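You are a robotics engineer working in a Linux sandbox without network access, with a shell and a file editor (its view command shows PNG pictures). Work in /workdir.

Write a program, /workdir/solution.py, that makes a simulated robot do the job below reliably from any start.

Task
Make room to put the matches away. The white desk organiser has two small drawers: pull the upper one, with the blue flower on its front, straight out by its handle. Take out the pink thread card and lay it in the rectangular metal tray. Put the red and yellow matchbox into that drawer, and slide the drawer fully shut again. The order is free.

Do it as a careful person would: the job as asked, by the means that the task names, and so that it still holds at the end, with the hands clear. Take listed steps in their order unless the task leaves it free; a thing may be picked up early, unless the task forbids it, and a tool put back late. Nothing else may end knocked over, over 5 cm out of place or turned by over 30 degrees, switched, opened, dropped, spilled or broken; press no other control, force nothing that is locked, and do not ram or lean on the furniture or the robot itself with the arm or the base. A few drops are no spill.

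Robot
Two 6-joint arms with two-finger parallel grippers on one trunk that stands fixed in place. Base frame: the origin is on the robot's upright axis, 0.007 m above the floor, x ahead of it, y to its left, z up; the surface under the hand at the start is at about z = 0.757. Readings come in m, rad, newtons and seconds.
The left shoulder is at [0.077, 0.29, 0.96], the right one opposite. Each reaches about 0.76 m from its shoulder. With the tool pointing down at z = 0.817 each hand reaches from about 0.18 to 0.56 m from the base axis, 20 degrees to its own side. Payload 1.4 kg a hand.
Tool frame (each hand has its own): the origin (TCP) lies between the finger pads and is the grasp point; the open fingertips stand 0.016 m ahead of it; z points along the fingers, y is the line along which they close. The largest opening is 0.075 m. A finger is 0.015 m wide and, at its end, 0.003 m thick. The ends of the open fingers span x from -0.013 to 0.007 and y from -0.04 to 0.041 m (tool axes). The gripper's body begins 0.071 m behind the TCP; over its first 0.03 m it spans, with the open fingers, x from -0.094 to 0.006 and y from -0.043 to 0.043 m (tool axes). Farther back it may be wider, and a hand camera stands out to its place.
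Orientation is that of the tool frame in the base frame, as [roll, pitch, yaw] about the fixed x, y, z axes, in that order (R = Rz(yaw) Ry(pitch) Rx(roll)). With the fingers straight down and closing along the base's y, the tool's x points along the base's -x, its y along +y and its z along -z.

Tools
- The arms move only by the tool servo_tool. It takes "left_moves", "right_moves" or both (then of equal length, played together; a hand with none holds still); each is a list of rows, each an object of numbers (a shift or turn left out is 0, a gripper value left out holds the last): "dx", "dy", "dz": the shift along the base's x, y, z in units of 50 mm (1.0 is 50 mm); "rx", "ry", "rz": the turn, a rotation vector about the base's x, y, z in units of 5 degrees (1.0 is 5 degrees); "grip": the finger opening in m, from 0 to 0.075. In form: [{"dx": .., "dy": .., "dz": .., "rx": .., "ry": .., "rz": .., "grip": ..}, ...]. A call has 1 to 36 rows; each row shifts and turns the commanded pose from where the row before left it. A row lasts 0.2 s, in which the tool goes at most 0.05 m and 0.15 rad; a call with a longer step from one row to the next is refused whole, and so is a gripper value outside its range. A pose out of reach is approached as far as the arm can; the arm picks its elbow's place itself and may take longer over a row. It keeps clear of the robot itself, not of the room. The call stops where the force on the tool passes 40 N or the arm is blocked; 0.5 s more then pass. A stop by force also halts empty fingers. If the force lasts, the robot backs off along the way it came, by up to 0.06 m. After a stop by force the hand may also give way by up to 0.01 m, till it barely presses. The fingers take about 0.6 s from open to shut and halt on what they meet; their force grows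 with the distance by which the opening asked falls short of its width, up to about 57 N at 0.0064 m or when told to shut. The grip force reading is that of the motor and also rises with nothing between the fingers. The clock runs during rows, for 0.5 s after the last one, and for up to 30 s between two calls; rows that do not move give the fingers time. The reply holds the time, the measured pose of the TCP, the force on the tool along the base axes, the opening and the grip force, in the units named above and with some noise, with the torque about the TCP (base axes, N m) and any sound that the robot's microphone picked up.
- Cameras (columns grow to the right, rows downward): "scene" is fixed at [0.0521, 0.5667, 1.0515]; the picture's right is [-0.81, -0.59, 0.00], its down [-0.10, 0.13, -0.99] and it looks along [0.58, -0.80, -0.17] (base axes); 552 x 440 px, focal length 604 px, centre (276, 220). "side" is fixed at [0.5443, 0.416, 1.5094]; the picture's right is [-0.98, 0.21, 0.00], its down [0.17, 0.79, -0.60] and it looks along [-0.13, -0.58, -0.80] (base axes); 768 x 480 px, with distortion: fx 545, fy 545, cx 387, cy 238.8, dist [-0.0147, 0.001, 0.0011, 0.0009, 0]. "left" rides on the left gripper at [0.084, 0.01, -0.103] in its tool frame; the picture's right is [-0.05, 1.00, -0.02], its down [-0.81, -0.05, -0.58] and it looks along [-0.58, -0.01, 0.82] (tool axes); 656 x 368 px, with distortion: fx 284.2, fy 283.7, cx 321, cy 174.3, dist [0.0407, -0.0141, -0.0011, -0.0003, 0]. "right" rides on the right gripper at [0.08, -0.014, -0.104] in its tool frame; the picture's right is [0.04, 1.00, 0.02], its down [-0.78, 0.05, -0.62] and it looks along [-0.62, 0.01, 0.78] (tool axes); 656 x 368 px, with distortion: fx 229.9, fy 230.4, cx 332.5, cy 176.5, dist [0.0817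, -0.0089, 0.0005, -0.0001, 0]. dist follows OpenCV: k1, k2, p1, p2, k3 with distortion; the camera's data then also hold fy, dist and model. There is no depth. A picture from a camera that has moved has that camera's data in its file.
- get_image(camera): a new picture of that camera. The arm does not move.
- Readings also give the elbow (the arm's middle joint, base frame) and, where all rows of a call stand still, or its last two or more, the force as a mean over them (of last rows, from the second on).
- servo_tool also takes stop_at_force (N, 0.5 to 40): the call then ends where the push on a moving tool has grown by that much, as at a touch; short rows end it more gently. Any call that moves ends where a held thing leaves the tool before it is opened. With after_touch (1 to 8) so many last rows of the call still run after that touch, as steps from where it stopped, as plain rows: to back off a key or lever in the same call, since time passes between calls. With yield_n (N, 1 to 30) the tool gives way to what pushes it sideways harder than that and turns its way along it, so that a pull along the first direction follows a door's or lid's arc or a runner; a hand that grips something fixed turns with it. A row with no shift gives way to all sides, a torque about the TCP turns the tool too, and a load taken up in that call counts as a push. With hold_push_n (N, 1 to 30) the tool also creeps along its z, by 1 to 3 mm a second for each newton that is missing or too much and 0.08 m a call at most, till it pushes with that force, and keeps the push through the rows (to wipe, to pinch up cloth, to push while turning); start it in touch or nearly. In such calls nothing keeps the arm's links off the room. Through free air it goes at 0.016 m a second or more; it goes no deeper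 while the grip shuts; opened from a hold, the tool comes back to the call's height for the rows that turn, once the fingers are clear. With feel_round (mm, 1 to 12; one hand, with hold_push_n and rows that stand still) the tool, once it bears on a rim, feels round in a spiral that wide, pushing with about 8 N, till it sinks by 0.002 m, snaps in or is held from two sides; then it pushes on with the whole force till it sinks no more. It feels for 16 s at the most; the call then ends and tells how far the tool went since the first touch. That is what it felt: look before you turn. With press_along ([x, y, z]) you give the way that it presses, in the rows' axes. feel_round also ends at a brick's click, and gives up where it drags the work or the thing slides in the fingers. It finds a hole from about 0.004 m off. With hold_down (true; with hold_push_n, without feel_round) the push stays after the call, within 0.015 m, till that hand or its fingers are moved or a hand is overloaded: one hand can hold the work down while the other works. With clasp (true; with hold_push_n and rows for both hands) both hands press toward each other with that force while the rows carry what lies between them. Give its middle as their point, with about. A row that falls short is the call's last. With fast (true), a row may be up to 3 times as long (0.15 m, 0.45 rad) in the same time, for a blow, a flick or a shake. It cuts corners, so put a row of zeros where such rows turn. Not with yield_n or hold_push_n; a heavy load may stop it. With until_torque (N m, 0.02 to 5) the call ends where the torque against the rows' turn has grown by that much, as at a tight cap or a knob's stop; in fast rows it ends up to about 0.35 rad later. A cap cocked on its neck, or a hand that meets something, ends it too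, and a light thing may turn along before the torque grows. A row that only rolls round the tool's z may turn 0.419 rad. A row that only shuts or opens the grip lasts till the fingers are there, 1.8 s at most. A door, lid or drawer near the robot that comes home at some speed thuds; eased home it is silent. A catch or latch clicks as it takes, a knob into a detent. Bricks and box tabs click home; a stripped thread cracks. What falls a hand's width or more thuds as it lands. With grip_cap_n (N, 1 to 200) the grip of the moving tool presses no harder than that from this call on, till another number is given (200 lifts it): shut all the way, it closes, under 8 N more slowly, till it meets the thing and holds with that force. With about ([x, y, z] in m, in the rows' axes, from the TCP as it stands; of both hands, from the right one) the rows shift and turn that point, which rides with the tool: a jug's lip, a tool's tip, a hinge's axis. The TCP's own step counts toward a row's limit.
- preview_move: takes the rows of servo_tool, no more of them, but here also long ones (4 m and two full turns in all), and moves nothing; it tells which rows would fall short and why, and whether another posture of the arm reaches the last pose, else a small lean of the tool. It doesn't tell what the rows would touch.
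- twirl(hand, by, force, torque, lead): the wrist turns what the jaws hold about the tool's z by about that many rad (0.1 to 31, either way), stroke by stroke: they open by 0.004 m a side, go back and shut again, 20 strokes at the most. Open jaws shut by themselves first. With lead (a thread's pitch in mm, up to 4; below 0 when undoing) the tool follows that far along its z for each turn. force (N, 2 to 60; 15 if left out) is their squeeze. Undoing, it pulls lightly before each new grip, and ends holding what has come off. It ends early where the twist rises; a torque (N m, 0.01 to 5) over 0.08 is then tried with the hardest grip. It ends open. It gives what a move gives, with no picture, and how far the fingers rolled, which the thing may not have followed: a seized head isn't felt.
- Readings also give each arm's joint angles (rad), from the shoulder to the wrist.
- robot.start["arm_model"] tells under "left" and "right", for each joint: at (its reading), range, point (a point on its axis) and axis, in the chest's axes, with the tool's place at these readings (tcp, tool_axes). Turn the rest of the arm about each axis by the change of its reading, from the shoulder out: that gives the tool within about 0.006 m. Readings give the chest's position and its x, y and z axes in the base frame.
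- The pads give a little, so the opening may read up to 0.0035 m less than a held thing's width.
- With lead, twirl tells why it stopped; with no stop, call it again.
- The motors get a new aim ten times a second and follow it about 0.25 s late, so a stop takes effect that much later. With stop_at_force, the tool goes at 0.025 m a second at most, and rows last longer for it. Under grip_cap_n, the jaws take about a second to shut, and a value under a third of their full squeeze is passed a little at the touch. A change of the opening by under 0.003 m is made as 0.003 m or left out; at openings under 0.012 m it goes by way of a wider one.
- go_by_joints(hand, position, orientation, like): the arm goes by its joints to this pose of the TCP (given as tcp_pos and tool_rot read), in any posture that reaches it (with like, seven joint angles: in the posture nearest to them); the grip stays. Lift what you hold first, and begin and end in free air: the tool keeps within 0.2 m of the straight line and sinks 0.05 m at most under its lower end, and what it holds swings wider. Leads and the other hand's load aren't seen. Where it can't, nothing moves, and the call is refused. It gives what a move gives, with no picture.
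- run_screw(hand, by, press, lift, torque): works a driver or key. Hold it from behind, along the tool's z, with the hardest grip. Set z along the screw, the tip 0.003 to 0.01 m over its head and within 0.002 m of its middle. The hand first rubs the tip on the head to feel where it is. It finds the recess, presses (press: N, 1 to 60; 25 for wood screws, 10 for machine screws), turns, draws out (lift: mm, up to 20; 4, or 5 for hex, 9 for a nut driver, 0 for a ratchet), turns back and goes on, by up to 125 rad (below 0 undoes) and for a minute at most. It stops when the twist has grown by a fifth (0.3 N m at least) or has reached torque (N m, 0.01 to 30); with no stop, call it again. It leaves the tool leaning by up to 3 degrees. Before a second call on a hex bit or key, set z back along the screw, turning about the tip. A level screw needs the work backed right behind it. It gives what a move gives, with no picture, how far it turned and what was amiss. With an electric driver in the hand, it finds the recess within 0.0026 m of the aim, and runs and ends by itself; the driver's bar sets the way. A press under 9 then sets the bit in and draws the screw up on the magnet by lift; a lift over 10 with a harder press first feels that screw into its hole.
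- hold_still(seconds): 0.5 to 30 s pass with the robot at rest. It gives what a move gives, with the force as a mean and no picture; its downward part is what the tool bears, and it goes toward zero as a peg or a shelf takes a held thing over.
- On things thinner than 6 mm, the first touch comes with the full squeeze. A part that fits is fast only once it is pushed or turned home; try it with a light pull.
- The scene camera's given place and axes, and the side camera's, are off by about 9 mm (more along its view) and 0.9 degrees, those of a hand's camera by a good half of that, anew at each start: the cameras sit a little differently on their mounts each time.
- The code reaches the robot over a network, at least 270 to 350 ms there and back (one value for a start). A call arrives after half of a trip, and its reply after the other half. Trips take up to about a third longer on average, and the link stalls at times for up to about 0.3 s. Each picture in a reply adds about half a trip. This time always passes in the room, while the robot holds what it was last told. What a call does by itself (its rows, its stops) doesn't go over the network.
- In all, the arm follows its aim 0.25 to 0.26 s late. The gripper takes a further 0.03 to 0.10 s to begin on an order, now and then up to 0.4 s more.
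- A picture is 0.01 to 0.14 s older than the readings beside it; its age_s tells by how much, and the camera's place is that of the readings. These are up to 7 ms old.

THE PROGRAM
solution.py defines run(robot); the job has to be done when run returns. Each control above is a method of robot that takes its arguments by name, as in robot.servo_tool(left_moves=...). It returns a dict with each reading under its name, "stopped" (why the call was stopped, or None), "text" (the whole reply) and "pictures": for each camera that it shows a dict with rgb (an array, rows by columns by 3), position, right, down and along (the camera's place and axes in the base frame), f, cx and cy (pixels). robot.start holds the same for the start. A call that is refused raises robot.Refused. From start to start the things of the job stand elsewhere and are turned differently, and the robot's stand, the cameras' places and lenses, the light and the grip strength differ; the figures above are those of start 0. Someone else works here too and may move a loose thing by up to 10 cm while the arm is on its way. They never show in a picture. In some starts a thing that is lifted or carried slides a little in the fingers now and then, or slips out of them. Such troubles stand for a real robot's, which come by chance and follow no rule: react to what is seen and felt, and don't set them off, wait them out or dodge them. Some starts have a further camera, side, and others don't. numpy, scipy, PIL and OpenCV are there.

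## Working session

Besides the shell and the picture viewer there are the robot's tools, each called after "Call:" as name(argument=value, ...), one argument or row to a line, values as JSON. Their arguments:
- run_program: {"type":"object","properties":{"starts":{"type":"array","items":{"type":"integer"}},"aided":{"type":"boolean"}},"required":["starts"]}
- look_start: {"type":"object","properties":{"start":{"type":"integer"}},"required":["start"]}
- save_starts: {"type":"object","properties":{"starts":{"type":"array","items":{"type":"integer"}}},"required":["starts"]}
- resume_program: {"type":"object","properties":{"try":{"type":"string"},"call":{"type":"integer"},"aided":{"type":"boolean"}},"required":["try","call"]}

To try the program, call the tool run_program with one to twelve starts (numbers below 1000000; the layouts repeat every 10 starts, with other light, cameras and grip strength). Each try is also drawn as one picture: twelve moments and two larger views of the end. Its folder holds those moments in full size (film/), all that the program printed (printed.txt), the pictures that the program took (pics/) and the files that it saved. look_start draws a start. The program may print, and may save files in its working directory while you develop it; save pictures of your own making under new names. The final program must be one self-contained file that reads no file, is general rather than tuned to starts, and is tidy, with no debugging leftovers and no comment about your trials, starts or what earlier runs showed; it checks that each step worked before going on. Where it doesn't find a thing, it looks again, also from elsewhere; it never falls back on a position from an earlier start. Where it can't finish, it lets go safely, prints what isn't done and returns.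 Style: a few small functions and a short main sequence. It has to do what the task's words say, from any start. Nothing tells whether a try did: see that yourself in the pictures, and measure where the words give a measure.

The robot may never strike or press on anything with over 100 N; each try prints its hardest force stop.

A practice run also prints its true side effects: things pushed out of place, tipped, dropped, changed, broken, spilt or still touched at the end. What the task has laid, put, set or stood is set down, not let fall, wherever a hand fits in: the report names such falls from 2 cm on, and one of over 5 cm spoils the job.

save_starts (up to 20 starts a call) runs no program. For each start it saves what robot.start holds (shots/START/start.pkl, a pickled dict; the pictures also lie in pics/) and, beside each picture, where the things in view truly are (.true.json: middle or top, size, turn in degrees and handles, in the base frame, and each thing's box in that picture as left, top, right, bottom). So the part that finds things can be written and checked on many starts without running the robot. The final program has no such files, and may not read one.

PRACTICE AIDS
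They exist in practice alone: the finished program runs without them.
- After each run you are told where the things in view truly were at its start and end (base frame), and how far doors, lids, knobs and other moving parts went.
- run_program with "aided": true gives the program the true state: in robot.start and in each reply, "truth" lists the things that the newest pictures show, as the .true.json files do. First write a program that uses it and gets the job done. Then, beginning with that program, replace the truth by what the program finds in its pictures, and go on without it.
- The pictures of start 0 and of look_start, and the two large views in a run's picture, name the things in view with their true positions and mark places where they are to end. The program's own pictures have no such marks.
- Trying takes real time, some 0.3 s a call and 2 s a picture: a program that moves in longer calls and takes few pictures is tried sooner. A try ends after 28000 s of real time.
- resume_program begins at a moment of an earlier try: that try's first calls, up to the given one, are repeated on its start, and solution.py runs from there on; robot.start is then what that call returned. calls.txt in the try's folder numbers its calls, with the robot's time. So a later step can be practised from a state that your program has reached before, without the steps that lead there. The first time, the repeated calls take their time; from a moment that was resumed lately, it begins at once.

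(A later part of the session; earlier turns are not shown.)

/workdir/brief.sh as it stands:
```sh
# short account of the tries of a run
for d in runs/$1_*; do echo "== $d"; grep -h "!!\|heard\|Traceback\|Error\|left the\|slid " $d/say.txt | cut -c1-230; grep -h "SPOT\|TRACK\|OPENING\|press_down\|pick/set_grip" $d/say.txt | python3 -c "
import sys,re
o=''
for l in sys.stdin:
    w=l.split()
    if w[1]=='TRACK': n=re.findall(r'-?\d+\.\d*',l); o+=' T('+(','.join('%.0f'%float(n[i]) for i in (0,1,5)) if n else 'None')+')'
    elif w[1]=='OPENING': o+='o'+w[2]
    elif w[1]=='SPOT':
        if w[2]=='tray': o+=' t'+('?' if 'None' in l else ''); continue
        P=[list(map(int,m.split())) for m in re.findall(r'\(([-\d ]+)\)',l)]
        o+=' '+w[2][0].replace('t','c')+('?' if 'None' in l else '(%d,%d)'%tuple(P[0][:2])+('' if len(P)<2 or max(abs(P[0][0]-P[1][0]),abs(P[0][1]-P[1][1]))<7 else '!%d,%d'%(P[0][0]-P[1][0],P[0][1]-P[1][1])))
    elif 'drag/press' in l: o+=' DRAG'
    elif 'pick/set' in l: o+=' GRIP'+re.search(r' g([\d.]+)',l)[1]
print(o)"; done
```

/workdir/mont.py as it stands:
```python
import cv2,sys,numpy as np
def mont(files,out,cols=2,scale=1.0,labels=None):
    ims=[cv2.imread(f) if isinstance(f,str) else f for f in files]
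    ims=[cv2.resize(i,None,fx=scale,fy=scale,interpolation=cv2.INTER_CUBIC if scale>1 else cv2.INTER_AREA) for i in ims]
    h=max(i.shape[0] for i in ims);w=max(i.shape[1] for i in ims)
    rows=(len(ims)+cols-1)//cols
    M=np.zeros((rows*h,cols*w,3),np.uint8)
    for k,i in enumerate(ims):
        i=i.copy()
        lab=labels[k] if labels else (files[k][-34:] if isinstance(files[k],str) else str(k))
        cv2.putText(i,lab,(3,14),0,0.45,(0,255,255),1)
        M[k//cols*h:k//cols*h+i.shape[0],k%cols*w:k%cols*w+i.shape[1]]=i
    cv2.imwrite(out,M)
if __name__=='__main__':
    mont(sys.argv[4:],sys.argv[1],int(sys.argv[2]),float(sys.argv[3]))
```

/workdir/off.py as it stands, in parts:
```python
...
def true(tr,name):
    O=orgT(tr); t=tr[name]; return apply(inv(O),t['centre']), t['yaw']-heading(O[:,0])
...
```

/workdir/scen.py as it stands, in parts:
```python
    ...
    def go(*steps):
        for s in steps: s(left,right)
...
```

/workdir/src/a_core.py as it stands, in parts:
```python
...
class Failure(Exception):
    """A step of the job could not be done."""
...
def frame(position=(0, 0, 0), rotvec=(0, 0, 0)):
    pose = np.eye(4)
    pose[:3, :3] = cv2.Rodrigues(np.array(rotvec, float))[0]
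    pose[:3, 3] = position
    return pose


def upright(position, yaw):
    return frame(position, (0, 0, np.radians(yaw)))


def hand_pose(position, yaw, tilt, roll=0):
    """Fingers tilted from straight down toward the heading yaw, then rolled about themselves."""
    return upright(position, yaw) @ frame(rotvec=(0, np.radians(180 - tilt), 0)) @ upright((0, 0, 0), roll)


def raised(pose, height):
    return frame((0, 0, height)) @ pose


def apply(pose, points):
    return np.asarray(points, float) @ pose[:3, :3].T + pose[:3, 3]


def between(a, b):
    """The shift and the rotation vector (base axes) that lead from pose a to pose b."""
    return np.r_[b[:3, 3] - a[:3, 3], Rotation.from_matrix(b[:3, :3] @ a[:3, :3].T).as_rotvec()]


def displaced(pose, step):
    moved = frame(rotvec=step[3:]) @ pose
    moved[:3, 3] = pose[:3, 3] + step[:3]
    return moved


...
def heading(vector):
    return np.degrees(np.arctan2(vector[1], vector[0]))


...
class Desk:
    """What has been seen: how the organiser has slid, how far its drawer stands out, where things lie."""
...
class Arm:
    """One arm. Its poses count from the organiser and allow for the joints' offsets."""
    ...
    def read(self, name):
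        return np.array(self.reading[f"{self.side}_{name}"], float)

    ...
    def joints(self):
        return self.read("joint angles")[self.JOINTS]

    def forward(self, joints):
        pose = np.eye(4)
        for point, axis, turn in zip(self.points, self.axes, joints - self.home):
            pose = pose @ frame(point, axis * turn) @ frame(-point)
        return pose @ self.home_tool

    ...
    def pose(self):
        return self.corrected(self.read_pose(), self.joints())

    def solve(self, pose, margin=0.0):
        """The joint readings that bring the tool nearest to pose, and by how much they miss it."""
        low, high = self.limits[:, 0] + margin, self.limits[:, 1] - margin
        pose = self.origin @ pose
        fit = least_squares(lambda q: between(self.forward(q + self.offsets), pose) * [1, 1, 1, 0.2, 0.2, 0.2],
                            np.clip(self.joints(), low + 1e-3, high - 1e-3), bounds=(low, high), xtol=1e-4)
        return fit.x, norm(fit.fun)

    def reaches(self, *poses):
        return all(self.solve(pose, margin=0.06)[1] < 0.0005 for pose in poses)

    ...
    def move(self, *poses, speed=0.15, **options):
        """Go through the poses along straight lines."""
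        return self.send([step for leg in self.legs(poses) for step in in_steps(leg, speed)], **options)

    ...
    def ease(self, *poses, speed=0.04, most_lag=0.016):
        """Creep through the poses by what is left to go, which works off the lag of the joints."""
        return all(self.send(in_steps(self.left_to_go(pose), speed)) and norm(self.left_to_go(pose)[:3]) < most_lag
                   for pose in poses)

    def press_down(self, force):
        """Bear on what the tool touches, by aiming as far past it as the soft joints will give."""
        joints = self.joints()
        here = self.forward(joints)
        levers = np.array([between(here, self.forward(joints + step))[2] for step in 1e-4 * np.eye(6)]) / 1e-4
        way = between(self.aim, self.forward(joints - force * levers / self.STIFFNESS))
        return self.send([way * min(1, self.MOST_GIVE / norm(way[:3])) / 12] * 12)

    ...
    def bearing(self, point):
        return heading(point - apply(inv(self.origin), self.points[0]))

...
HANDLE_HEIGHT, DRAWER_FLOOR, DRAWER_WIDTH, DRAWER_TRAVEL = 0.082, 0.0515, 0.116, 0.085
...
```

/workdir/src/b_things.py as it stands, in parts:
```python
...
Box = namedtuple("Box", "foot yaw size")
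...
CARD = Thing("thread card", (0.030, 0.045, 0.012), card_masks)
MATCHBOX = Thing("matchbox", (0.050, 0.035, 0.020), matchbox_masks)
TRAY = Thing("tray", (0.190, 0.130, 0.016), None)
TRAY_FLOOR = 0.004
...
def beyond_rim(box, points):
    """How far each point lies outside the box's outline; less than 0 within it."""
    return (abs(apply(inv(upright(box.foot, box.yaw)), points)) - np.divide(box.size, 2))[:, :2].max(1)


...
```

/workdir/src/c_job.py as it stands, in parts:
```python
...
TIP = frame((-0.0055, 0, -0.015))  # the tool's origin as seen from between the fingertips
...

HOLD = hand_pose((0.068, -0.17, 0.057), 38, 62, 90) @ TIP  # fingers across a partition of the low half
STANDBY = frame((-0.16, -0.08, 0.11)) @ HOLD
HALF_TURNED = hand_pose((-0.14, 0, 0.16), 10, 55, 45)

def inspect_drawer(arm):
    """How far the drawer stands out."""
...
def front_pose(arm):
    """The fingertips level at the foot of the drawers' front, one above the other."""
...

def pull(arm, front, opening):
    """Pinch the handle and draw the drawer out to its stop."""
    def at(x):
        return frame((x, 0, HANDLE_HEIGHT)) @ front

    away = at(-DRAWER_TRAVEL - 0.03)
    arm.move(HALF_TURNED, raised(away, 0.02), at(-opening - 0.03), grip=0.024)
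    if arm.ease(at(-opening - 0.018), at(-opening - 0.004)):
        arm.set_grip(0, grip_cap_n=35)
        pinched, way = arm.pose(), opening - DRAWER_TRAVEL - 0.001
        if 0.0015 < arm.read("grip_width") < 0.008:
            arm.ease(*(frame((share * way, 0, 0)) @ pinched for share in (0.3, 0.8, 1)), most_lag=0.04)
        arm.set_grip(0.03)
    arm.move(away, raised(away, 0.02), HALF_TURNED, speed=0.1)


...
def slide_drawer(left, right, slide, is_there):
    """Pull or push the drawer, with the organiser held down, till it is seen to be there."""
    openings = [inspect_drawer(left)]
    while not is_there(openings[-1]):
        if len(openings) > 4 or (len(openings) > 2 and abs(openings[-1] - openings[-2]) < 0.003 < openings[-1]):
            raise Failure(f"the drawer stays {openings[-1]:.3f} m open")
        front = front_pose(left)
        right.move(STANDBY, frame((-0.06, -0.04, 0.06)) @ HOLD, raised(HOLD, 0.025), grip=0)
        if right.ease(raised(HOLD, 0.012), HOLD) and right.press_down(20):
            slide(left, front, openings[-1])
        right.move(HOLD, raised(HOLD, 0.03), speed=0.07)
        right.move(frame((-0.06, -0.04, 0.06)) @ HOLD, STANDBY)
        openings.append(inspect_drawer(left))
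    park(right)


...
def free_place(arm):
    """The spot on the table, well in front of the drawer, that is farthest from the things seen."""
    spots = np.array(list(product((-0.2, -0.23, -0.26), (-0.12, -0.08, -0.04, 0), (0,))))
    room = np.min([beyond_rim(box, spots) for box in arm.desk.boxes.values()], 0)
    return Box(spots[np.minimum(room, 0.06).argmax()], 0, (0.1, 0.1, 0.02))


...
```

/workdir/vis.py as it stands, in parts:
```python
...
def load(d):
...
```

```bash
cd /workdir && cat > t25.py <<'E'
"kinematic dry run of the whole job on made-up layouts, with perfect sight"
from off import *
import off
from multiprocessing import Pool
G=vars(off)
START=pickle.load(open('shots/0/start.pkl','rb'))
def one(seed):
    rng=np.random.default_rng(seed); U=rng.uniform
    O=upright((U(.54,.645),U(.07,.30),U(.752,.775)),U(-8,8))
    while True:
        tray=Box(np.array([U(-.30,-.10),U(-.36,-.10),TRAY_FLOOR]),U(0,180),TRAY.size)
        mb=Box(np.array([U(-.33,-.09),U(-.2,.04),0]),U(0,180),MATCHBOX.size)
        c=apply(upright(tray.foot,tray.yaw),np.array(list(product((-.5,.5),(-.5,.5),(0,))))*TRAY.size)
        if beyond_rim(tray,[mb.foot])[0]>.045 and c[:,0].max()<-.01: break
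    W={TRAY:tray,MATCHBOX:mb,CARD:Box(np.array([-.04,-.007,DRAWER_FLOOR]),12,CARD.size)}
    notes=[]
    class R:
        Refused=KeyError
        def __init__(s): s.start=dict(START); s.r=dict(START); s.arms={}
        def preview_move(s,**k): return {'text':''}
        def servo_tool(s,**k):
            side='left' if 'left_moves' in k else 'right'; a=s.arms[side]; p=a.cmd; r=dict(s.r); worst=0
            for n,row in enumerate(k[side+'_moves']):
                p=displaced(p,np.r_[[row[x]*.05 for x in('dx','dy','dz')],[np.radians(5*row[x]) for x in('rx','ry','rz')]])
                if 'grip' in row:
                    g=row['grip']; f=0
                    if g==0 and k.get('grip_cap_n')==10: g=sys._getframe(3).f_locals['width']; f=10
                    if g==0 and k.get('grip_cap_n')==35: g=.004; f=30
                    r[side+'_grip_width']=g; r[side+'_grip_force']=f
                if n%3==2 or n==len(k[side+'_moves'])-1:
                    fit=least_squares(lambda q: between(a.forward(q),p)*[1,1,1,.2,.2,.2],np.clip(a.q,a.limits[:,0]+1e-3,a.limits[:,1]-1e-3),bounds=a.limits.T,xtol=1e-4); a.q=fit.x; worst=max(worst,norm(fit.fun))
            a.cmd=p; q=np.zeros(7); q[Arm.JOINTS]=a.q
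            if worst>.002:
                f=sys._getframe(2); names=[]
                while f.f_code.co_name!='run': names.append('%s:%d'%(f.f_code.co_name,f.f_lineno)); f=f.f_back
                notes.append('%s %s miss%.0f/%.0f'%(side[0],'<'.join(names[1:3]),worst*1000,norm(fit.fun)*1000))
            r[side+'_joint angles']=q; r[side+'_tcp_pos']=p[:3,3]; r[side+'_tool_rot']=Rotation.from_matrix(p[:3,:3]).as_euler('xyz'); r['stopped']=None; r['text']=''
            s.r=r; return r
    rb=R()
    if not hasattr(Arm,'i0'): Arm.i0=Arm.__init__; G['pull0'],G['push0'],G['lay0'],G['drag0']=G['pull'],G['push'],G['lay'],G['drag']
    def init(s,robot,side,desk):
        Arm.i0(s,robot,side,desk); robot.arms[side]=s; s.cmd=s.aim.copy(); s.q=s.joints()
    Arm.__init__=init; Arm.look=lambda s:s; Arm.press_down=lambda s,f:True
    st={'o':0}
    def survey(a): a.move(hand_pose((0.40,0.17,0.18),0,35)); a.anchor=O
    def study(a,n,vps):
        for v in vps[:n]: a.move(hand_pose(*v))
        a.offsets=np.radians(np.r_[0,0,0,U(-5,5,3)])
    def follow(a): a.desk.opening=st['o']; return True
    def pull(*a): G['pull0'](*a); st['o']=.084
    def push(*a): G['push0'](*a); st['o']=0
    def lay(a,place):
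        t=a.load; G['lay0'](a,place); b=a.desk.boxes[t]; W[t]=Box(b.foot,heading(a.pose()[:,2]),b.size)
        if a.side=='right': notes.append('RELAY')
    def drag(a,b): notes.append('DRAG'); G['drag0'](a,b); W[MATCHBOX]=Box(free_place(a).foot,b.yaw,b.size)
    G.update(survey=survey,study=study,follow_organiser=follow,pull=pull,push=push,lay=lay,drag=drag,spot=lambda v,t:W[t],print=lambda *a:notes.append(' '.join(a)[:70]))
    G['run'](rb)
    return '%d O(%.3f %.3f %.0f) T(%.0f %.0f) M(%.0f %.0f) '%(seed,*O[:2,3],heading(O[:,0]),*tray.foot[:2]*1000,*mb.foot[:2]*1000)+' | '.join(dict.fromkeys(notes)) if notes!=['done'] else None
if __name__=='__main__':
    with Pool(4) as p:
        R=p.map(one,range(int(sys.argv[1]),int(sys.argv[2])))
    for o in R:
        if o: print(o)
    print(sum(o is None for o in R),'clean of',len(R))
E
nproc; time OMP_NUM_THREADS=1 python3 t25.py 0 80
```

```text
2
1 O(0.594 0.289 7) T(-238 -250) M(-232 -68) r slide_drawer:178<open_drawer:188 miss10/10 | r ease:203<slide_drawer:179 miss10/10 | r ease:203<slide_drawer:179 miss11/11 | r slide_drawer:181<open_drawer:188 miss10/10 | r slide_drawer:178<shut_drawer:192 miss10/10 | r slide_drawer:181<shut_drawer:192 miss10/10 | done
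13 O(0.631 0.267 -4) T(-243 -148) M(-225 -4) r study:47<get_bearings:107 miss3/3 | done
14 O(0.627 0.153 6) T(-151 -343) M(-153 -104) l lay:279<lay:53 miss6/6 | l bring:287<lay_card_in_tray:330 miss6/6 | l travel:33<look_at:47 miss73/73 | l travel:33<inspect_drawer:123 miss84/0 | done
28 O(0.629 0.274 -7) T(-290 -274) M(-102 -72) r study:47<get_bearings:107 miss5/5 | done
41 O(0.640 0.247 5) T(-130 -269) M(-185 -119) r study:47<get_bearings:107 miss5/5 | r slide_drawer:178<open_drawer:188 miss22/22 | r ease:203<slide_drawer:179 miss22/22 | r ease:203<slide_drawer:179 miss23/23 | r slide_drawer:181<open_drawer:188 miss22/22 | r slide_drawer:178<shut_drawer:192 miss22/22 | r slide_drawer:181<shut_drawer:192 miss22/22 | done
46 O(0.635 0.088 2) T(-113 -338) M(-144 -77) RELAY | done
50 O(0.623 0.262 8) T(-159 -344) M(-271 -92) r study:47<get_bearings:107 miss3/3 | r study:47<get_bearings:107 miss7/7 | r slide_drawer:178<open_drawer:188 miss22/22 | r ease:203<slide_drawer:179 miss23/23 | r slide_drawer:181<open_drawer:188 miss23/22 | r slide_drawer:178<shut_drawer:192 miss22/22 | r slide_drawer:181<shut_drawer:192 miss23/22 | done
76 O(0.625 0.297 4) T(-284 -280) M(-98 -146) r study:47<get_bearings:107 miss15/15 | r slide_drawer:178<open_drawer:188 miss21/21 | r ease:203<slide_drawer:179 miss21/21 | r slide_drawer:181<open_drawer:188 miss21/21 | r slide_drawer:178<shut_drawer:192 miss21/21 | r slide_drawer:181<shut_drawer:192 miss21/21 | done
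72 clean of 80
real	2m37.895s
user	5m1.267s
sys	0m0.261s
```

```bash
cd /workdir && cat > t26.py <<'E'
from off import *
rb=types.SimpleNamespace(start=pickle.load(open('shots/0/start.pkl','rb')))
R=Arm(rb,'right',Desk()); print(R.limits.round(2).tolist())
for o in ((.576,.278,5.7),(.594,.289,7),(.64,.247,5),(.623,.262,8),(.625,.297,4)):
    R.anchor=upright((*o[:2],.757),o[2]); s=str(o)+' q '+str(R.solve(HOLD)[0].round(2))+'\n   '
    for y,yaw,tilt in ((-.17,38,62),(-.17,30,62),(-.17,38,66),(-.185,38,66),(-.2,38,62),(-.2,38,66),(-.2,30,66),(-.2,38,70),(-.21,38,70)):
        p=hand_pose((0.068,y,0.057),yaw,tilt,90)@TIP
        d=upright((0,0,0),R.bearing(p[:3,3]))[:3,0]
        m=max([k for k in range(-40,60,3) if R.solve(frame(d*k/1000)@p)[1]<.0005],default=-99)
        s+=' %s:%d'%((y,yaw,tilt),m)
    print(s)
E
python3 t26.py; ls runs/019_start32/film runs/020* 2>/dev/null | head -30
```

```text
[[-2.58, 3.02], [-1.54, 2.06], [0.03, 3.05], [-1.54, 1.54], [0.03, 3.11], [-2.06, 2.06]]
(0.576, 0.278, 5.7) q [ 0.48  1.38  0.73 -0.04  1.32  1.43]
    (-0.17, 38, 62):14 (-0.17, 30, 62):26 (-0.17, 38, 66):23 (-0.185, 38, 66):26 (-0.2, 38, 62):26 (-0.2, 38, 66):32 (-0.2, 30, 66):44 (-0.2, 38, 70):38 (-0.21, 38, 70):41
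(0.594, 0.289, 7) q [0.48 1.63 0.24 0.19 1.32 1.43]
    (-0.17, 38, 62):-13 (-0.17, 30, 62):-1 (-0.17, 38, 66):-7 (-0.185, 38, 66):-1 (-0.2, 38, 62):-4 (-0.2, 38, 66):2 (-0.2, 30, 66):17 (-0.2, 38, 70):8 (-0.21, 38, 70):11
(0.64, 0.247, 5) q [0.4  1.63 0.24 0.17 1.3  1.42]
    (-0.17, 38, 62):-28 (-0.17, 30, 62):-13 (-0.17, 38, 66):-22 (-0.185, 38, 66):-16 (-0.2, 38, 62):-19 (-0.2, 38, 66):-13 (-0.2, 30, 66):2 (-0.2, 38, 70):-7 (-0.21, 38, 70):-4
(0.623, 0.262, 8) q [0.42 1.63 0.24 0.16 1.28 1.41]
    (-0.17, 38, 62):-34 (-0.17, 30, 62):-19 (-0.17, 38, 66):-25 (-0.185, 38, 66):-22 (-0.2, 38, 62):-25 (-0.2, 38, 66):-19 (-0.2, 30, 66):-4 (-0.2, 38, 70):-13 (-0.21, 38, 70):-13
(0.625, 0.297, 4) q [0.48 1.64 0.24 0.15 1.39 1.47]
    (-0.17, 38, 62):-31 (-0.17, 30, 62):-19 (-0.17, 38, 66):-22 (-0.185, 38, 66):-16 (-0.2, 38, 62):-19 (-0.2, 38, 66):-13 (-0.2, 30, 66):-1 (-0.2, 38, 70):-7 (-0.21, 38, 70):-4
runs/019_start32/film:
00_0s.png
01_7s.png
02_13s.png
03_24s.png
04_30s.png
05_35s.png
06_41s.png
07_48s.png
08_55s.png
09_67s.png
10_73s.png
11_78s.png

runs/020_start40:
calls.txt
film
film.png
log.pkl
pics
printed.txt
say.txt
solution.py
```

```bash
cd /workdir && python3 - <<'E'
p='src/c_job.py'; s=open(p).read()
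s=s.replace('''HOLD = hand_pose((0.068, -0.17, 0.057), 38, 62, 90) @ TIP  # fingers across a partition of the low half
STANDBY = frame((-0.16, -0.08, 0.11)) @ HOLD
''','')
s=s.replace('''def pull(arm, front, opening):''','''def hold_pose(arm):
    """The fingers across the long partition of the organiser's low half."""
    for y, yaw, tilt in ((-0.17, 38, 62), (-0.19, 30, 64), (-0.205, 22, 66)):
        pose = hand_pose((0.068, y, 0.057), yaw, tilt, 90) @ TIP
        if arm.reaches(frame((0.005, 0, 0)) @ pose):
            return pose
    raise Failure("the organiser is out of reach")


def pull(arm, front, opening):''')
old=s[s.index('        front = front_pose(left)\n'):s.index('        openings.append(inspect_drawer(left))')]
new='''        front, hold = front_pose(left), hold_pose(right)
        standby, near = frame((-0.16, -0.08, 0.11)) @ hold, frame((-0.06, -0.04, 0.06)) @ hold
        right.move(standby, near, raised(hold, 0.025), grip=0)
        if right.ease(raised(hold, 0.012), hold) and right.press_down(20):
            slide(left, front, openings[-1])
        right.move(hold, raised(hold, 0.03), speed=0.07)
        right.move(near, standby)
'''
s=s.replace(old,new)
open(p,'w').write(s)
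E
cat scen.py; cat s1.py | head -30
```

```text
"build a solution.py that sets up an awkward situation by itself and then does the job (aided runs only)"
import sys,glob
src=''.join(open(f).read() for f in sorted(glob.glob('src/[a-y]_*.py')))
src+='''

def plant(arm,thing,x,y,turn=0,z=0,tilt=None):
    for _ in range(4):
        if not arm.holding():
            arm.set_grip(WIDE_OPEN); box=find(arm,thing); pick(arm,thing,box,True)
    foot=np.array([x,y,z])/1000; grip=arm.read("grip_width")+0.012
    yaw=(0 if z>40 else arm.bearing(foot))+turn
    if tilt is None: way=next(approaches(arm,foot,yaw,grip))
    else: way=[upright(foot,yaw)@hand_pose((0,0,h),0,*tilt)@TIP for h in (0.05,0.028,0.012,0)]
    travel(arm,way[0]); arm.ease(*way[1:]); arm.set_grip(grip); arm.move(*way[-2::-1],speed=0.06)
    arm.desk.boxes[thing]=box; say(0,'TRACK PLANTED')

def run(robot):
    desk=Desk(); left,right=Arm(robot,"left",desk),Arm(robot,"right",desk)
    get_bearings(left,right); locate_tray(left)
    c=TR['upper organiser drawer']['centre']
    layout=int(norm(np.array([(.665,.098),(.626,.163),(.626,.283),(.65,.144),(.632,.221),(.644,.192),(.623,.213),(.661,.173),(.6,.236),(.67,.213)])-c[:2],axis=1).argmin())
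    def go(*steps):
        for s in steps: s(left,right)
'''
src+=''.join('    '+l+'\n' for l in open(sys.argv[1]).read().split('\n'))+'    withdraw(left); withdraw(right); print("done")\n'+open('src/z_dev.py').read()
open('solution.py','w').write(src)
plant(left,MATCHBOX,*{7:(-230,95,10),1:(-130,75,-10),8:(-105,0,20),6:(-275,62,0),4:(-60,-10,0),2:(-100,-60,-15)}[layout])
go(open_drawer,lay_card_in_tray,put_matchbox_in_drawer,shut_drawer)
```

```bash
cd /workdir && cat > s4.py <<'E'
for y,yaw,tilt in ((-0.205, 22, 66),(-0.19, 30, 64)):
    globals()['hold_pose']=lambda arm: hand_pose((0.068, y, 0.057), yaw, tilt, 90) @ TIP
    go(open_drawer,shut_drawer)
E
python3 scen.py s4.py
```

```text
(no output)
```

Call:
run_program(
  starts=[42,49,47,44],
  aided=true,
)

```text
start 42: the program ran to its end; ended at 248 s after 101 calls; force stops 0; side effects: none; picture: runs/028_start42/film.png
truly, at the start (base frame, m): upper organiser drawer middle [0.626, 0.283, 0.827], slid to 0.0 (shut 0.0, open 0.085); pink thread card middle [0.62, 0.275, 0.826], turned -72.0 degrees; candle tray top [0.342, -0.023, 0.772], turned 135.0 degrees; matchbox middle [0.424, 0.167, 0.778], turned 161.0 degrees; upper organiser drawer top [0.632, 0.283, 0.818], turned -84.0 degrees; cooling tray middle [0.342, -0.023, 0.776], turned 135.0 degrees; foil mould middle [0.276, 0.354, 0.772], turned 52.0 degrees; foil mould middle [0.378, 0.366, 0.772], turned -70.0 degrees; foil mould middle [0.327, 0.443, 0.772], turned -162.0 degrees; foil mould middle [0.422, 0.431, 0.772], turned 146.0 degrees; foil mould middle [0.345, 0.529, 0.772], turned -63.0 degrees; tabbed wick middle [0.485, 0.417, 0.77], turned 160.0 degrees; foil mould middle [0.426, 0.482, 0.772],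 turned 25.0 degrees; wax-filled foil mould middle [0.282, 0.55, 0.771], turned 99.0 degrees; foil mould middle [0.39, 0.519, 0.772], turned 61.0 degrees; tabbed wick middle [0.499, 0.417, 0.771], turned -3.0 degrees
truly, at the end (base frame, m): upper organiser drawer middle [0.632, 0.276, 0.827], slid to 0.0 (shut 0.0, open 0.085); pink thread card middle [0.667, 0.298, 0.826], turned -73.0 degrees; candle tray top [0.342, -0.023, 0.772], turned 135.0 degrees; matchbox middle [0.424, 0.167, 0.778], turned 161.0 degrees; upper organiser drawer top [0.638, 0.276, 0.818], turned -89.0 degrees; foil mould middle [0.276, 0.354, 0.772], turned 52.0 degrees; foil mould middle [0.378, 0.366, 0.772], turned -70.0 degrees; foil mould middle [0.345, 0.529, 0.772], turned -63.0 degrees; foil mould middle [0.422, 0.431, 0.772], turned 146.0 degrees; sponge middle [0.357, -0.309, 0.785]; foil mould middle [0.39, 0.519, 0.772], turned 61.0 degrees; foil mould middle [0.426, 0.482, 0.772], turned 25.0 degrees; foil mould middle [0.318, 0.572, 0.772], turned 134.0 degrees; foil mould middle [0.374, 0.557, 0.772], turned -81.0 degrees; plastic wax scraper middle [0.449, -0.381, 0.775], turned 86.0 degrees; tabbed wick middle [0.485, 0.417, 0.77], turned 160.0 degrees
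truly, parts that move: upper organiser drawer slides from 0 (shut) to 85 (open) mm: 0 at the start, 0 to 84.9 on the way, 0 at the end; lower organiser drawer slides from 0 (shut) to 85 (open) mm: 0 at the start, 0 to 0 on the way, 0 at the end
done

start 49: the program ran to its end; ended at 240 s after 101 calls; force stops 0; side effects: none; picture: runs/028_start49/film.png
truly, at the start (base frame, m): upper organiser drawer middle [0.67, 0.213, 0.813], slid to 0.0 (shut 0.0, open 0.085); pink thread card middle [0.663, 0.205, 0.812], turned -77.0 degrees; candle tray top [0.484, 0.058, 0.759], turned -128.0 degrees; matchbox middle [0.32, 0.188, 0.765], turned 106.0 degrees; foil mould middle [0.343, 0.364, 0.758], turned 102.0 degrees; foil mould middle [0.407, 0.36, 0.758], turned -84.0 degrees; foil mould middle [0.465, 0.319, 0.758], turned -114.0 degrees; cooling tray middle [0.484, 0.058, 0.763], turned -128.0 degrees; foil mould middle [0.471, 0.392, 0.758], turned 138.0 degrees; foil mould middle [0.399, 0.45, 0.758], turned -26.0 degrees; foil mould middle [0.492, 0.429, 0.758], turned 19.0 degrees; tabbed wick middle [0.544, 0.358, 0.756], turned 155.0 degrees; wax-filled foil mould middle [0.355, 0.51, 0.758], turned 93.0 degrees; foil mould middle [0.459, 0.469, 0.758], turned 56.0 degrees; tabbed wick middle [0.558, 0.357, 0.758], turned -8.0 degrees; tabbed wick middle [0.551, 0.367, 0.756], turned 41.0 degrees
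truly, at the end (base frame, m): upper organiser drawer middle [0.679, 0.209, 0.813], slid to 0.0 (shut 0.0, open 0.085); pink thread card middle [0.671, 0.203, 0.812], turned -81.0 degrees; candle tray top [0.484, 0.058, 0.759], turned -128.0 degrees; matchbox middle [0.32, 0.188, 0.765], turned 106.0 degrees; foil mould middle [0.343, 0.364, 0.758], turned 102.0 degrees; sponge middle [0.348, -0.353, 0.771]; foil mould middle [0.407, 0.36, 0.758], turned -84.0 degrees; wax-filled foil mould middle [0.355, 0.51, 0.758], turned 93.0 degrees; foil mould middle [0.399, 0.45, 0.758], turned -26.0 degrees; steel spoon middle [0.271, 0.555, 0.76], turned -89.0 degrees; foil mould middle [0.392, 0.529, 0.758], turned 129.0 degrees; plastic wax scraper middle [0.433, -0.433, 0.762], turned 80.0 degrees; foil mould middle [0.471, 0.392, 0.758], turned 138.0 degrees; foil mould middle [0.465, 0.319, 0.758], turned -114.0 degrees; foil mould middle [0.459, 0.469, 0.758], turned 56.0 degrees; foil mould middle [0.447, 0.509, 0.758], turned -87.0 degrees
truly, parts that move: upper organiser drawer slides from 0 (shut) to 85 (open) mm: 0 at the start, 0 to 85 on the way, 0 at the end; lower organiser drawer slides from 0 (shut) to 85 (open) mm: 0 at the start, 0 to 0 on the way, 0 at the end
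done

start 47: the program ran to its end; ended at 235 s after 101 calls; force stops 0; side effects: none; picture: runs/028_start47/film.png
truly, at the start (base frame, m): upper organiser drawer middle [0.661, 0.172, 0.83], slid to 0.0 (shut 0.0, open 0.085); pink thread card middle [0.654, 0.165, 0.829], turned -77.0 degrees; candle tray top [0.356, -0.064, 0.776], turned -96.0 degrees; matchbox middle [0.38, 0.19, 0.782], turned -19.0 degrees; cooling tray middle [0.356, -0.064, 0.78], turned -96.0 degrees; foil mould middle [0.313, 0.325, 0.775], turned 26.0 degrees; foil mould middle [0.392, 0.329, 0.775], turned -101.0 degrees; foil mould middle [0.466, 0.305, 0.775], turned -149.0 degrees; foil mould middle [0.464, 0.347, 0.775], turned 138.0 degrees; foil mould middle [0.414, 0.395, 0.775], turned -66.0 degrees; tabbed wick middle [0.537, 0.314, 0.773], turned 155.0 degrees; foil mould middle [0.484, 0.384, 0.775], turned 20.0 degrees; tabbed wick middle [0.551, 0.313, 0.775], turned -8.0 degrees; foil mould middle [0.452, 0.425, 0.775], turned 56.0 degrees; tabbed wick middle [0.544, 0.323, 0.773], turned 41.0 degrees; tabbed wick middle [0.538, 0.353, 0.782], turned -3.0 degrees
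truly, at the end (base frame, m): upper organiser drawer middle [0.661, 0.166, 0.83], slid to 0.0 (shut 0.0, open 0.085); pink thread card middle [0.654, 0.159, 0.829], turned -81.0 degrees; candle tray top [0.356, -0.064, 0.776], turned -96.0 degrees; matchbox middle [0.38, 0.19, 0.782], turned -19.0 degrees; sponge middle [0.344, -0.397, 0.788]; foil mould middle [0.313, 0.325, 0.775], turned 26.0 degrees; wax-filled foil mould middle [0.348, 0.465, 0.775], turned 93.0 degrees; steel spoon middle [0.264, 0.509, 0.777], turned -89.0 degrees; foil mould middle [0.392, 0.329, 0.775], turned -101.0 degrees; foil mould middle [0.414, 0.395, 0.775], turned -66.0 degrees; foil mould middle [0.385, 0.484, 0.775], turned 129.0 degrees; plastic wax scraper middle [0.43, -0.478, 0.779], turned 81.0 degrees; foil mould middle [0.44, 0.464, 0.775], turned -86.0 degrees; foil mould middle [0.452, 0.425, 0.775], turned 56.0 degrees; foil mould middle [0.399, 0.531, 0.775], turned 146.0 degrees; foil mould middle [0.464, 0.347, 0.775], turned 138.0 degrees
truly, parts that move: upper organiser drawer slides from 0 (shut) to 85 (open) mm: 0 at the start, 0 to 84.6 on the way, 0 at the end; lower organiser drawer slides from 0 (shut) to 85 (open) mm: 0 at the start, 0 to 0 on the way, 0 at the end
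done

start 44: the program ran to its end; ended at 244 s after 101 calls; force stops 0; side effects: none; picture: runs/028_start44/film.png
truly, at the start (base frame, m): upper organiser drawer middle [0.632, 0.221, 0.824], slid to 0.0 (shut 0.0, open 0.085); pink thread card middle [0.625, 0.214, 0.824], turned -74.0 degrees; candle tray top [0.439, -0.071, 0.77], turned -135.0 degrees; matchbox middle [0.445, 0.17, 0.776], turned -166.0 degrees; foil mould middle [0.313, 0.365, 0.769], turned 70.0 degrees; foil mould middle [0.408, 0.329, 0.769], turned -80.0 degrees; foil mould middle [0.383, 0.408, 0.769], turned -110.0 degrees; cooling tray middle [0.439, -0.071, 0.774], turned -135.0 degrees; foil mould middle [0.428, 0.392, 0.769], turned 142.0 degrees; foil mould middle [0.446, 0.43, 0.769], turned 23.0 degrees; foil mould middle [0.366, 0.479, 0.769], turned -65.0 degrees; tabbed wick middle [0.503, 0.363, 0.767], turned 159.0 degrees; foil mould middle [0.411, 0.468, 0.769], turned 60.0 degrees; wax-filled foil mould middle [0.305, 0.503, 0.769], turned 97.0 degrees; tabbed wick middle [0.516, 0.363, 0.769], turned -4.0 degrees; tabbed wick middle [0.509, 0.373, 0.767], turned 45.0 degrees
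truly, at the end (base frame, m): upper organiser drawer middle [0.637, 0.219, 0.824], slid to 0.0 (shut 0.0, open 0.085); pink thread card middle [0.631, 0.211, 0.824], turned -76.0 degrees; candle tray top [0.439, -0.071, 0.77], turned -135.0 degrees; matchbox middle [0.445, 0.17, 0.776], turned -166.0 degrees; foil mould middle [0.313, 0.365, 0.769], turned 70.0 degrees; wax-filled foil mould middle [0.305, 0.503, 0.769], turned 97.0 degrees; foil mould middle [0.383, 0.408, 0.769], turned -110.0 degrees; sponge middle [0.353, -0.359, 0.782]; foil mould middle [0.366, 0.479, 0.769], turned -65.0 degrees; foil mould middle [0.408, 0.329, 0.769], turned -80.0 degrees; foil mould middle [0.34, 0.524, 0.769], turned 133.0 degrees; foil mould middle [0.428, 0.392, 0.769], turned 142.0 degrees; foil mould middle [0.411, 0.468, 0.769], turned 60.0 degrees; steel spoon middle [0.218, 0.542, 0.771], turned -85.0 degrees; foil mould middle [0.397, 0.507, 0.769], turned -83.0 degrees; foil mould middle [0.446, 0.43, 0.769], turned 23.0 degrees
truly, parts that move: upper organiser drawer slides from 0 (shut) to 85 (open) mm: 0 at the start, 0 to 85 on the way, 0 at the end; lower organiser drawer slides from 0 (shut) to 85 (open) mm: 0 at the start, 0 to 0 on the way, 0 at the end
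done
```

```bash
cd /workdir && sh brief.sh 028; grep -h "R slide_drawer/press_down\|LEFT slide" runs/028_*/say.txt | cut -c1-120; sed -i 's/from multiprocessing import Pool/from multiprocessing import Pool/' t25.py; OMP_NUM_THREADS=1 python3 -c "
import t25
for s in (1,41,50,76,14): print(t25.one(s))"
```

```text
== runs/028_start42
 t t T(0,1,0)o-1.0 T(-1,-1,-0)o84.0 T(0,0,-0)o84.0 T(4,-0,-2)o-1.0 T(0,0,-0)o-0.5 T(-1,-1,-1)o85.5 T(0,-0,0)o85.0 T(2,-1,-2)o-1.0
== runs/028_start44
93 L push/ease t220 tip (0 -14 63) lag (6 -1 -8) F (-7 2 4) g0.0 23.1   heard: thud
 t t T(0,-0,-0)o-1.0 T(-0,-0,-0)o85.5 T(-0,-0,-0)o85.0 T(3,0,-1)o-0.5 T(0,-0,-0)o-0.5 T(-1,-1,-0)o86.5 T(0,0,0)o86.0 T(3,-0,-1)o-0.5
== runs/028_start47
56 L push/ease t119 tip (2 -15 65) lag (5 4 -11) F (-10 0 4) g0.0 35.6   heard: thud
93 L push/ease t212 tip (0 -15 65) lag (7 1 -9) F (-11 3 5) g0.0 45.3   heard: thud
 t t T(-0,-0,0)o-1.5 T(-1,-1,-1)o85.0 T(-0,-0,-0)o85.5 T(4,1,-2)o-1.0 T(0,0,-0)o-1.0 T(-2,-1,-0)o84.5 T(0,0,-0)o85.0 T(-1,-2,-1)o-1.5
== runs/028_start49
 t t T(-1,0,0)o-1.5 T(-1,-0,-1)o82.0 T(0,0,-0)o82.5 T(6,1,-2)o-1.5 T(0,-0,0)o-1.5 T(-0,-0,-0)o85.5 T(0,0,-0)o86.0 T(3,-1,-1)o-1.0
29 LEFT slide_drawer (1 -1 2) 
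30 LEFT slide_drawer (-2 -2 -10) 
31 R slide_drawer/press_down t64 tip (64 -208 58) lag (-82 -46 -167) F (-2 -1 14) g0.0 41.1  
49 LEFT slide_drawer (0 -0 0) 
50 LEFT slide_drawer (-3 -1 -10) 
51 R slide_drawer/press_down t114 tip (63 -208 58) lag (-84 -48 -169) F (-2 -1 15) g0.0 41.2  
66 LEFT slide_drawer (0 -1 3) 
67 LEFT slide_drawer (-1 -1 -6) 
68 R slide_drawer/press_down t161 tip (63 -194 54) lag (-82 -47 -165) F (-6 -3 18) g0.0 41.3  
86 LEFT slide_drawer (-2 -1 -1) 
87 LEFT slide_drawer (-2 -1 -7) 
88 R slide_drawer/press_down t212 tip (65 -195 54) lag (-85 -48 -166) F (-1 2 14) g0.0 41.1  
29 LEFT slide_drawer (-1 -1 -1) 
30 LEFT slide_drawer (-3 -2 -11) 
31 R slide_drawer/press_down t62 tip (66 -208 60) lag (-95 -42 -169) F (-7 -3 18) g0.0 38.7  
49 LEFT slide_drawer (-0 1 1) 
50 LEFT slide_drawer (-4 -1 -11) 
51 R slide_drawer/press_down t112 tip (68 -209 60) lag (-96 -41 -168) F (-9 -3 18) g0.0 39.4  
66 LEFT slide_drawer (1 -1 5) 
67 LEFT slide_drawer (-3 0 -7) 
68 R slide_drawer/press_down t158 tip (65 -193 55) lag (-89 -42 -161) F (-7 -3 18) g0.0 38.8  
86 LEFT slide_drawer (1 1 4) 
87 LEFT slide_drawer (-3 -1 -7) 
88 R slide_drawer/press_down t208 tip (65 -193 54) lag (-89 -40 -161) F (-7 -4 18) g0.0 38.3  
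29 LEFT slide_drawer (0 0 -0) 
30 LEFT slide_drawer (-4 -1 -12) 
31 R slide_drawer/press_down t59 tip (64 -206 58) lag (-88 -34 -168) F (-4 -2 17) g0.0 45.2  
49 LEFT slide_drawer (-0 0 -0) 
50 LEFT slide_drawer (-3 -1 -12) 
51 R slide_drawer/press_down t107 tip (64 -205 58) lag (-89 -35 -168) F (-4 -2 17) g0.0 45.6  
66 LEFT slide_drawer (1 0 4) 
67 LEFT slide_drawer (-2 -1 -8) 
68 R slide_drawer/press_down t152 tip (62 -191 53) lag (-84 -35 -160) F (-0 0 14) g0.0 44.8  
86 LEFT slide_drawer (-0 0 3) 
87 LEFT slide_drawer (-3 -1 -8) 
88 R slide_drawer/press_down t199 tip (61 -191 52) lag (-84 -35 -162) F (-2 -1 17) g0.0 44.5  
29 LEFT slide_drawer (-0 1 -0) 
30 LEFT slide_drawer (-2 -0 -12) 
31 R slide_drawer/press_down t61 tip (62 -207 61) lag (-90 -41 -169) F (-5 -2 15) g0.0 33.7  
49 LEFT slide_drawer (0 0 -0) 
50 LEFT slide_drawer (-4 -1 -12) 
51 R slide_drawer/press_down t110 tip (63 -206 60) lag (-89 -42 -168) F (-4 -3 17) g0.0 33.9  
66 LEFT slide_drawer (-0 -0 -1) 
67 LEFT slide_drawer (-3 -2 -8) 
68 R slide_drawer/press_down t155 tip (63 -192 55) lag (-87 -42 -162) F (0 1 15) g0.0 33.2  
86 LEFT slide_drawer (-2 -2 1) 
87 LEFT slide_drawer (-3 -2 -8) 
88 R slide_drawer/press_down t204 tip (60 -190 55) lag (-86 -44 -163) F (-7 -4 18) g0.0 33.7  
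None
41 O(0.640 0.247 5) T(-130 -269) M(-185 -119) r study:47<get_bearings:107 miss5/5 | done
50 O(0.623 0.262 8) T(-159 -344) M(-271 -92) r study:47<get_bearings:107 miss3/3 | r study:47<get_bearings:107 miss7/7 | done
76 O(0.625 0.297 4) T(-284 -280) M(-98 -146) r study:47<get_bearings:107 miss15/15 | done
14 O(0.627 0.153 6) T(-151 -343) M(-153 -104) l lay:287<lay:53 miss6/6 | l bring:295<lay_card_in_tray:338 miss6/6 | l travel:33<look_at:47 miss73/73 | l travel:33<inspect_drawer:121 miss84/0 | done
```

```bash
cd /workdir && sed -i 's/if right.ease(raised(hold, 0.012), hold) and/if right.ease(raised(hold, 0.012), hold, most_lag=0.02) and/' src/c_job.py && sed -i "s|notes.append('%s %s miss%.0f/%.0f'%(side\[0\],'<'.join(names\[1:3\]),worst\*1000,norm(fit.fun)\*1000))|notes.append('%s %s miss%.0f/%.0f %s'%(side[0],'<'.join(names[1:3]),worst*1000,norm(fit.fun)*1000,a.q.round(2)))|" t25.py && OMP_NUM_THREADS=1 python3 -c "
import t25
for s in (14,): print(t25.one(s))"
```

```text
14 O(0.627 0.153 6) T(-151 -343) M(-153 -104) l lay:287<lay:53 miss6/6 [ 0.84  1.5   0.03  0.98  1.54 -0.08] | l bring:295<lay_card_in_tray:338 miss6/6 [ 0.84  1.5   0.03  0.98  1.54 -0.08] | l travel:33<look_at:47 miss73/73 [ 0.83  1.37  0.03  1.28  1.54 -0.09] | l travel:33<inspect_drawer:121 miss84/0 [0.39 0.49 1.49 0.66 1.82 0.33] | done
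```

```bash
cd /workdir && cat > t27.py <<'E'
import pickle,glob,numpy as np
for d in sorted(glob.glob('runs/01[89]_*')):
    L=pickle.load(open(d+'/log.pkl','rb')); o=d[5:]
    for s in ('left','right'):
        E=sorted((r[s+'_joint angles'][3],tag) for tag,r in L if s+'_joint angles' in r)
        seen={}
        for e,t in E: seen.setdefault(t,e)
        o+=' | '+' '.join('%s %.2f'%kv for kv in list(seen.items())[:3 if s=='left' else 1])
    print(o)
E
python3 t27.py; grep -h "reach" runs/0[12]*/say.txt | cut -c1-260 | head
```

```text
018_start22 | find/look_at 1.55 locate_drawer/look_at 1.61 bring/set_grip 1.62 | slide_drawer/ease 0.43
018_start26 | find/look_at 1.17 bring/set_grip 1.24 locate_drawer/look_at 1.51 | slide_drawer/ease 0.90
018_start27 | find/look_at 1.02 bring/set_grip 1.23 locate_drawer/look_at 1.24 | slide_drawer/ease 1.08
018_start28 | find/look_at 1.50 bring/set_grip 1.54 locate_drawer/look_at 1.62 | slide_drawer/ease 1.13
018_start29 | find/look_at 1.22 bring/set_grip 1.29 locate_drawer/look_at 1.29 | open_drawer/slide_drawer 0.56
018_start30 | bring/set_grip 0.34 find/look_at 0.35 bring/lay 0.76 | slide_drawer/ease 1.51
019_start31 | find/look_at 0.76 bring/set_grip 0.86 locate_drawer/look_at 1.40 | slide_drawer/ease 1.36
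019_start32 | get_bearings/park 1.48 start 1.48 find/look_at 1.59 | get_bearings/study 1.09
019_start33 | find/look_at 0.28 bring/set_grip 0.33 bring/lay 0.34 | slide_drawer/ease 1.07
019_start34 | find/look_at 0.96 bring/set_grip 1.06 locate_drawer/look_at 1.53 | slide_drawer/ease 0.88
019_start35 | find/look_at 1.44 bring/set_grip 1.45 locate_drawer/look_at 1.45 | slide_drawer/ease 1.19
019_start36 | find/look_at 1.07 bring/set_grip 1.15 locate_drawer/look_at 1.44 | slide_drawer/ease 0.87
019_start37 | bring/set_grip 1.19 locate_drawer/look_at 1.19 find/look_at 1.19 | slide_drawer/ease 1.13
019_start38 | find/look_at 1.53 bring/set_grip 1.54 locate_drawer/look_at 1.65 | slide_drawer/ease 1.16
019_start39 | find/look_at 1.16 bring/set_grip 1.25 locate_drawer/look_at 1.25 | slide_drawer/ease 0.57
019_start40 | find/look_at 0.70 bring/set_grip 0.77 bring/lay 0.78 | slide_drawer/ease 1.40
019_start41 | find/look_at 0.91 bring/set_grip 0.98 locate_drawer/look_at 1.45 | start 1.33
019_start43 | bring/set_grip 0.43 find/look_at 0.43 bring/lay 0.51 | slide_drawer/ease 1.09
76 L pick/travel t144 tip (-309 -161 48) lag (0 0 0) F (2 -0 3) g74.7 0.1 !!  left hand out of reach, approached as far as the arm can: row 6 (row 6: the arm would meet the robot's body; short by 0.005 m and 0.035 rad)
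74 L pick/travel t134 tip (-278 -35 49) lag (0 0 0) F (1 1 2) g74.9 0.1 !!  left hand out of reach, approached as far as the arm can: row 7 (row 7: the arm would meet the robot's body; short by 0.005 m and 0.035 rad)
76 L pick/ease t136 tip (-278 -35 49) lag (0 0 0) F (-1 1 2) g74.9 0.1 !!  left hand out of reach, approached as far as the arm can: row 1 (row 1: the arm would meet the robot's body; short by 0.007 m and 0.017 rad)
77 L bring/pick t137 tip (-278 -35 49) lag (0 0 0) F (1 -0 2) g74.9 0.1 !!  left hand out of reach, approached as far as the arm can: row 1 (row 1: the arm would meet the robot's body; short by 0.009 m and 0.0 rad)
81 L pick/travel t143 tip (-280 -31 48) lag (0 0 0) F (-0 2 2) g74.9 0.1 !!  left hand out of reach, approached as far as the arm can: row 7 (row 7: the arm would meet the robot's body; short by 0.008 m and 0.052 rad)
83 L pick/ease t145 tip (-280 -31 48) lag (0 0 0) F (-0 1 2) g74.9 0.1 !!  left hand out of reach, approached as far as the arm can: row 1 (row 1: the arm would meet the robot's body; short by 0.007 m and 0.017 rad)
84 L bring/pick t146 tip (-280 -31 48) lag (0 0 0) F (0 1 2) g74.9 0.0 !!  left hand out of reach, approached as far as the arm can: row 1 (row 1: the arm would meet the robot's body; short by 0.011 m and 0.017 rad)
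88 L pick/travel t152 tip (-279 -32 47) lag (0 0 0) F (0 2 3) g74.9 0.0 !!  left hand out of reach, approached as far as the arm can: row 7 (row 7: the arm would meet the robot's body; short by 0.007 m and 0.052 rad)
90 L pick/ease t154 tip (-279 -32 47) lag (0 0 0) F (1 0 2) g74.9 0.0 !!  left hand out of reach, approached as far as the arm can: row 1 (row 1: the arm would meet the robot's body; short by 0.006 m and 0.017 rad)
91 L bring/pick t155 tip (-279 -32 47) lag (0 0 0) F (1 0 2) g74.9 0.0 !!  left hand out of reach, approached as far as the arm can: row 1 (row 1: the arm would meet the robot's body; short by 0.011 m and 0.017 rad)
```

```bash
cd /workdir && cat s2.py; echo; cat s3.py; echo; ls shots | wc -l; python3 - <<'E'
import json,glob
v=set()
for f in glob.glob('shots/*/pics/*.true.json'):
    J=json.load(open(f)); J=J if isinstance(J,list) else J.get('things',J)
    for t in J:
        if 'drawer' in t.get('name','') and 'now' in t: v.add((t['name'],t['now']))
print(v)
E
grep -l "left the" runs/*/say.txt; grep -h -B6 -A8 "left the" runs/019_start36/say.txt | cut -c1-200
```

```text
rng=np.random.default_rng(layout)
def drop(thing,x,y,z):
    for _ in range(6):
        if not left.holding(): left.set_grip(WIDE_OPEN); pick(left,thing,find(left,thing),False)
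    p=np.array([x,y,z])+rng.uniform(-.015,.015,3)
    travel(left,hand_pose(p,left.bearing(p),rng.uniform(0,70) if z<.17 else 29)); left.set_grip(0.065); say(0,'OPENING DROP')
go(clear_the_way,open_drawer)
left.desk.boxes[CARD]=drawer_inside(left)
for p in ((-.15,0,.11),(-.2,-.14,.125)):
    drop(CARD,*p); go(lay_card_in_tray)
for p in ((-.2,-.05,.12),(-.17,-.03,.16),(-.085,0,.195)):
    drop(MATCHBOX,*p); go(put_matchbox_in_drawer)
go(shut_drawer)

if layout in (0,3):
    _cg=left.can_go; left.can_go=lambda *p: p[-1][1,3]>-0.22 and _cg(*p)
if layout==9:
    t=desk.boxes[TRAY]; P=np.linspace((-.3,-.05,0),t.foot,200); p=P[beyond_rim(t,P)>0.027][-1]
    plant(left,MATCHBOX,p[0]*1000,p[1]*1000)
else: go(clear_the_way)
go(open_drawer)
if layout in (5,8):
    y=0.025*(layout==8)
    at=lambda x,z,y=-0.007: hand_pose((x,y,z),0,36,90)@TIP
    travel(left,at(-.05,.11),grip=0); left.ease(at(-.05,.08),at(-.052,.066)); left.press_down(3)
    for _ in range(2): left.send(in_steps(left.left_to_go(at(.004,.066,y))*[1,1,0,0,0,0],.02))
    left.move(at(-.004,.074,y),at(-.03,.1),at(-.08,.15),speed=.05)
if layout==6:
    desk.boxes[CARD]=drawer_inside(left); plant(left,CARD,-180,-90); go(shut_drawer); plant(left,CARD,-45,-10); go(open_drawer)
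go(lay_card_in_tray)
if layout in (6,9): go(put_matchbox_in_drawer,shut_drawer)
if layout==0: go(lay_card_in_tray)

20
{('upper organiser drawer', 0.0)}
runs/021_start36/say.txt
```

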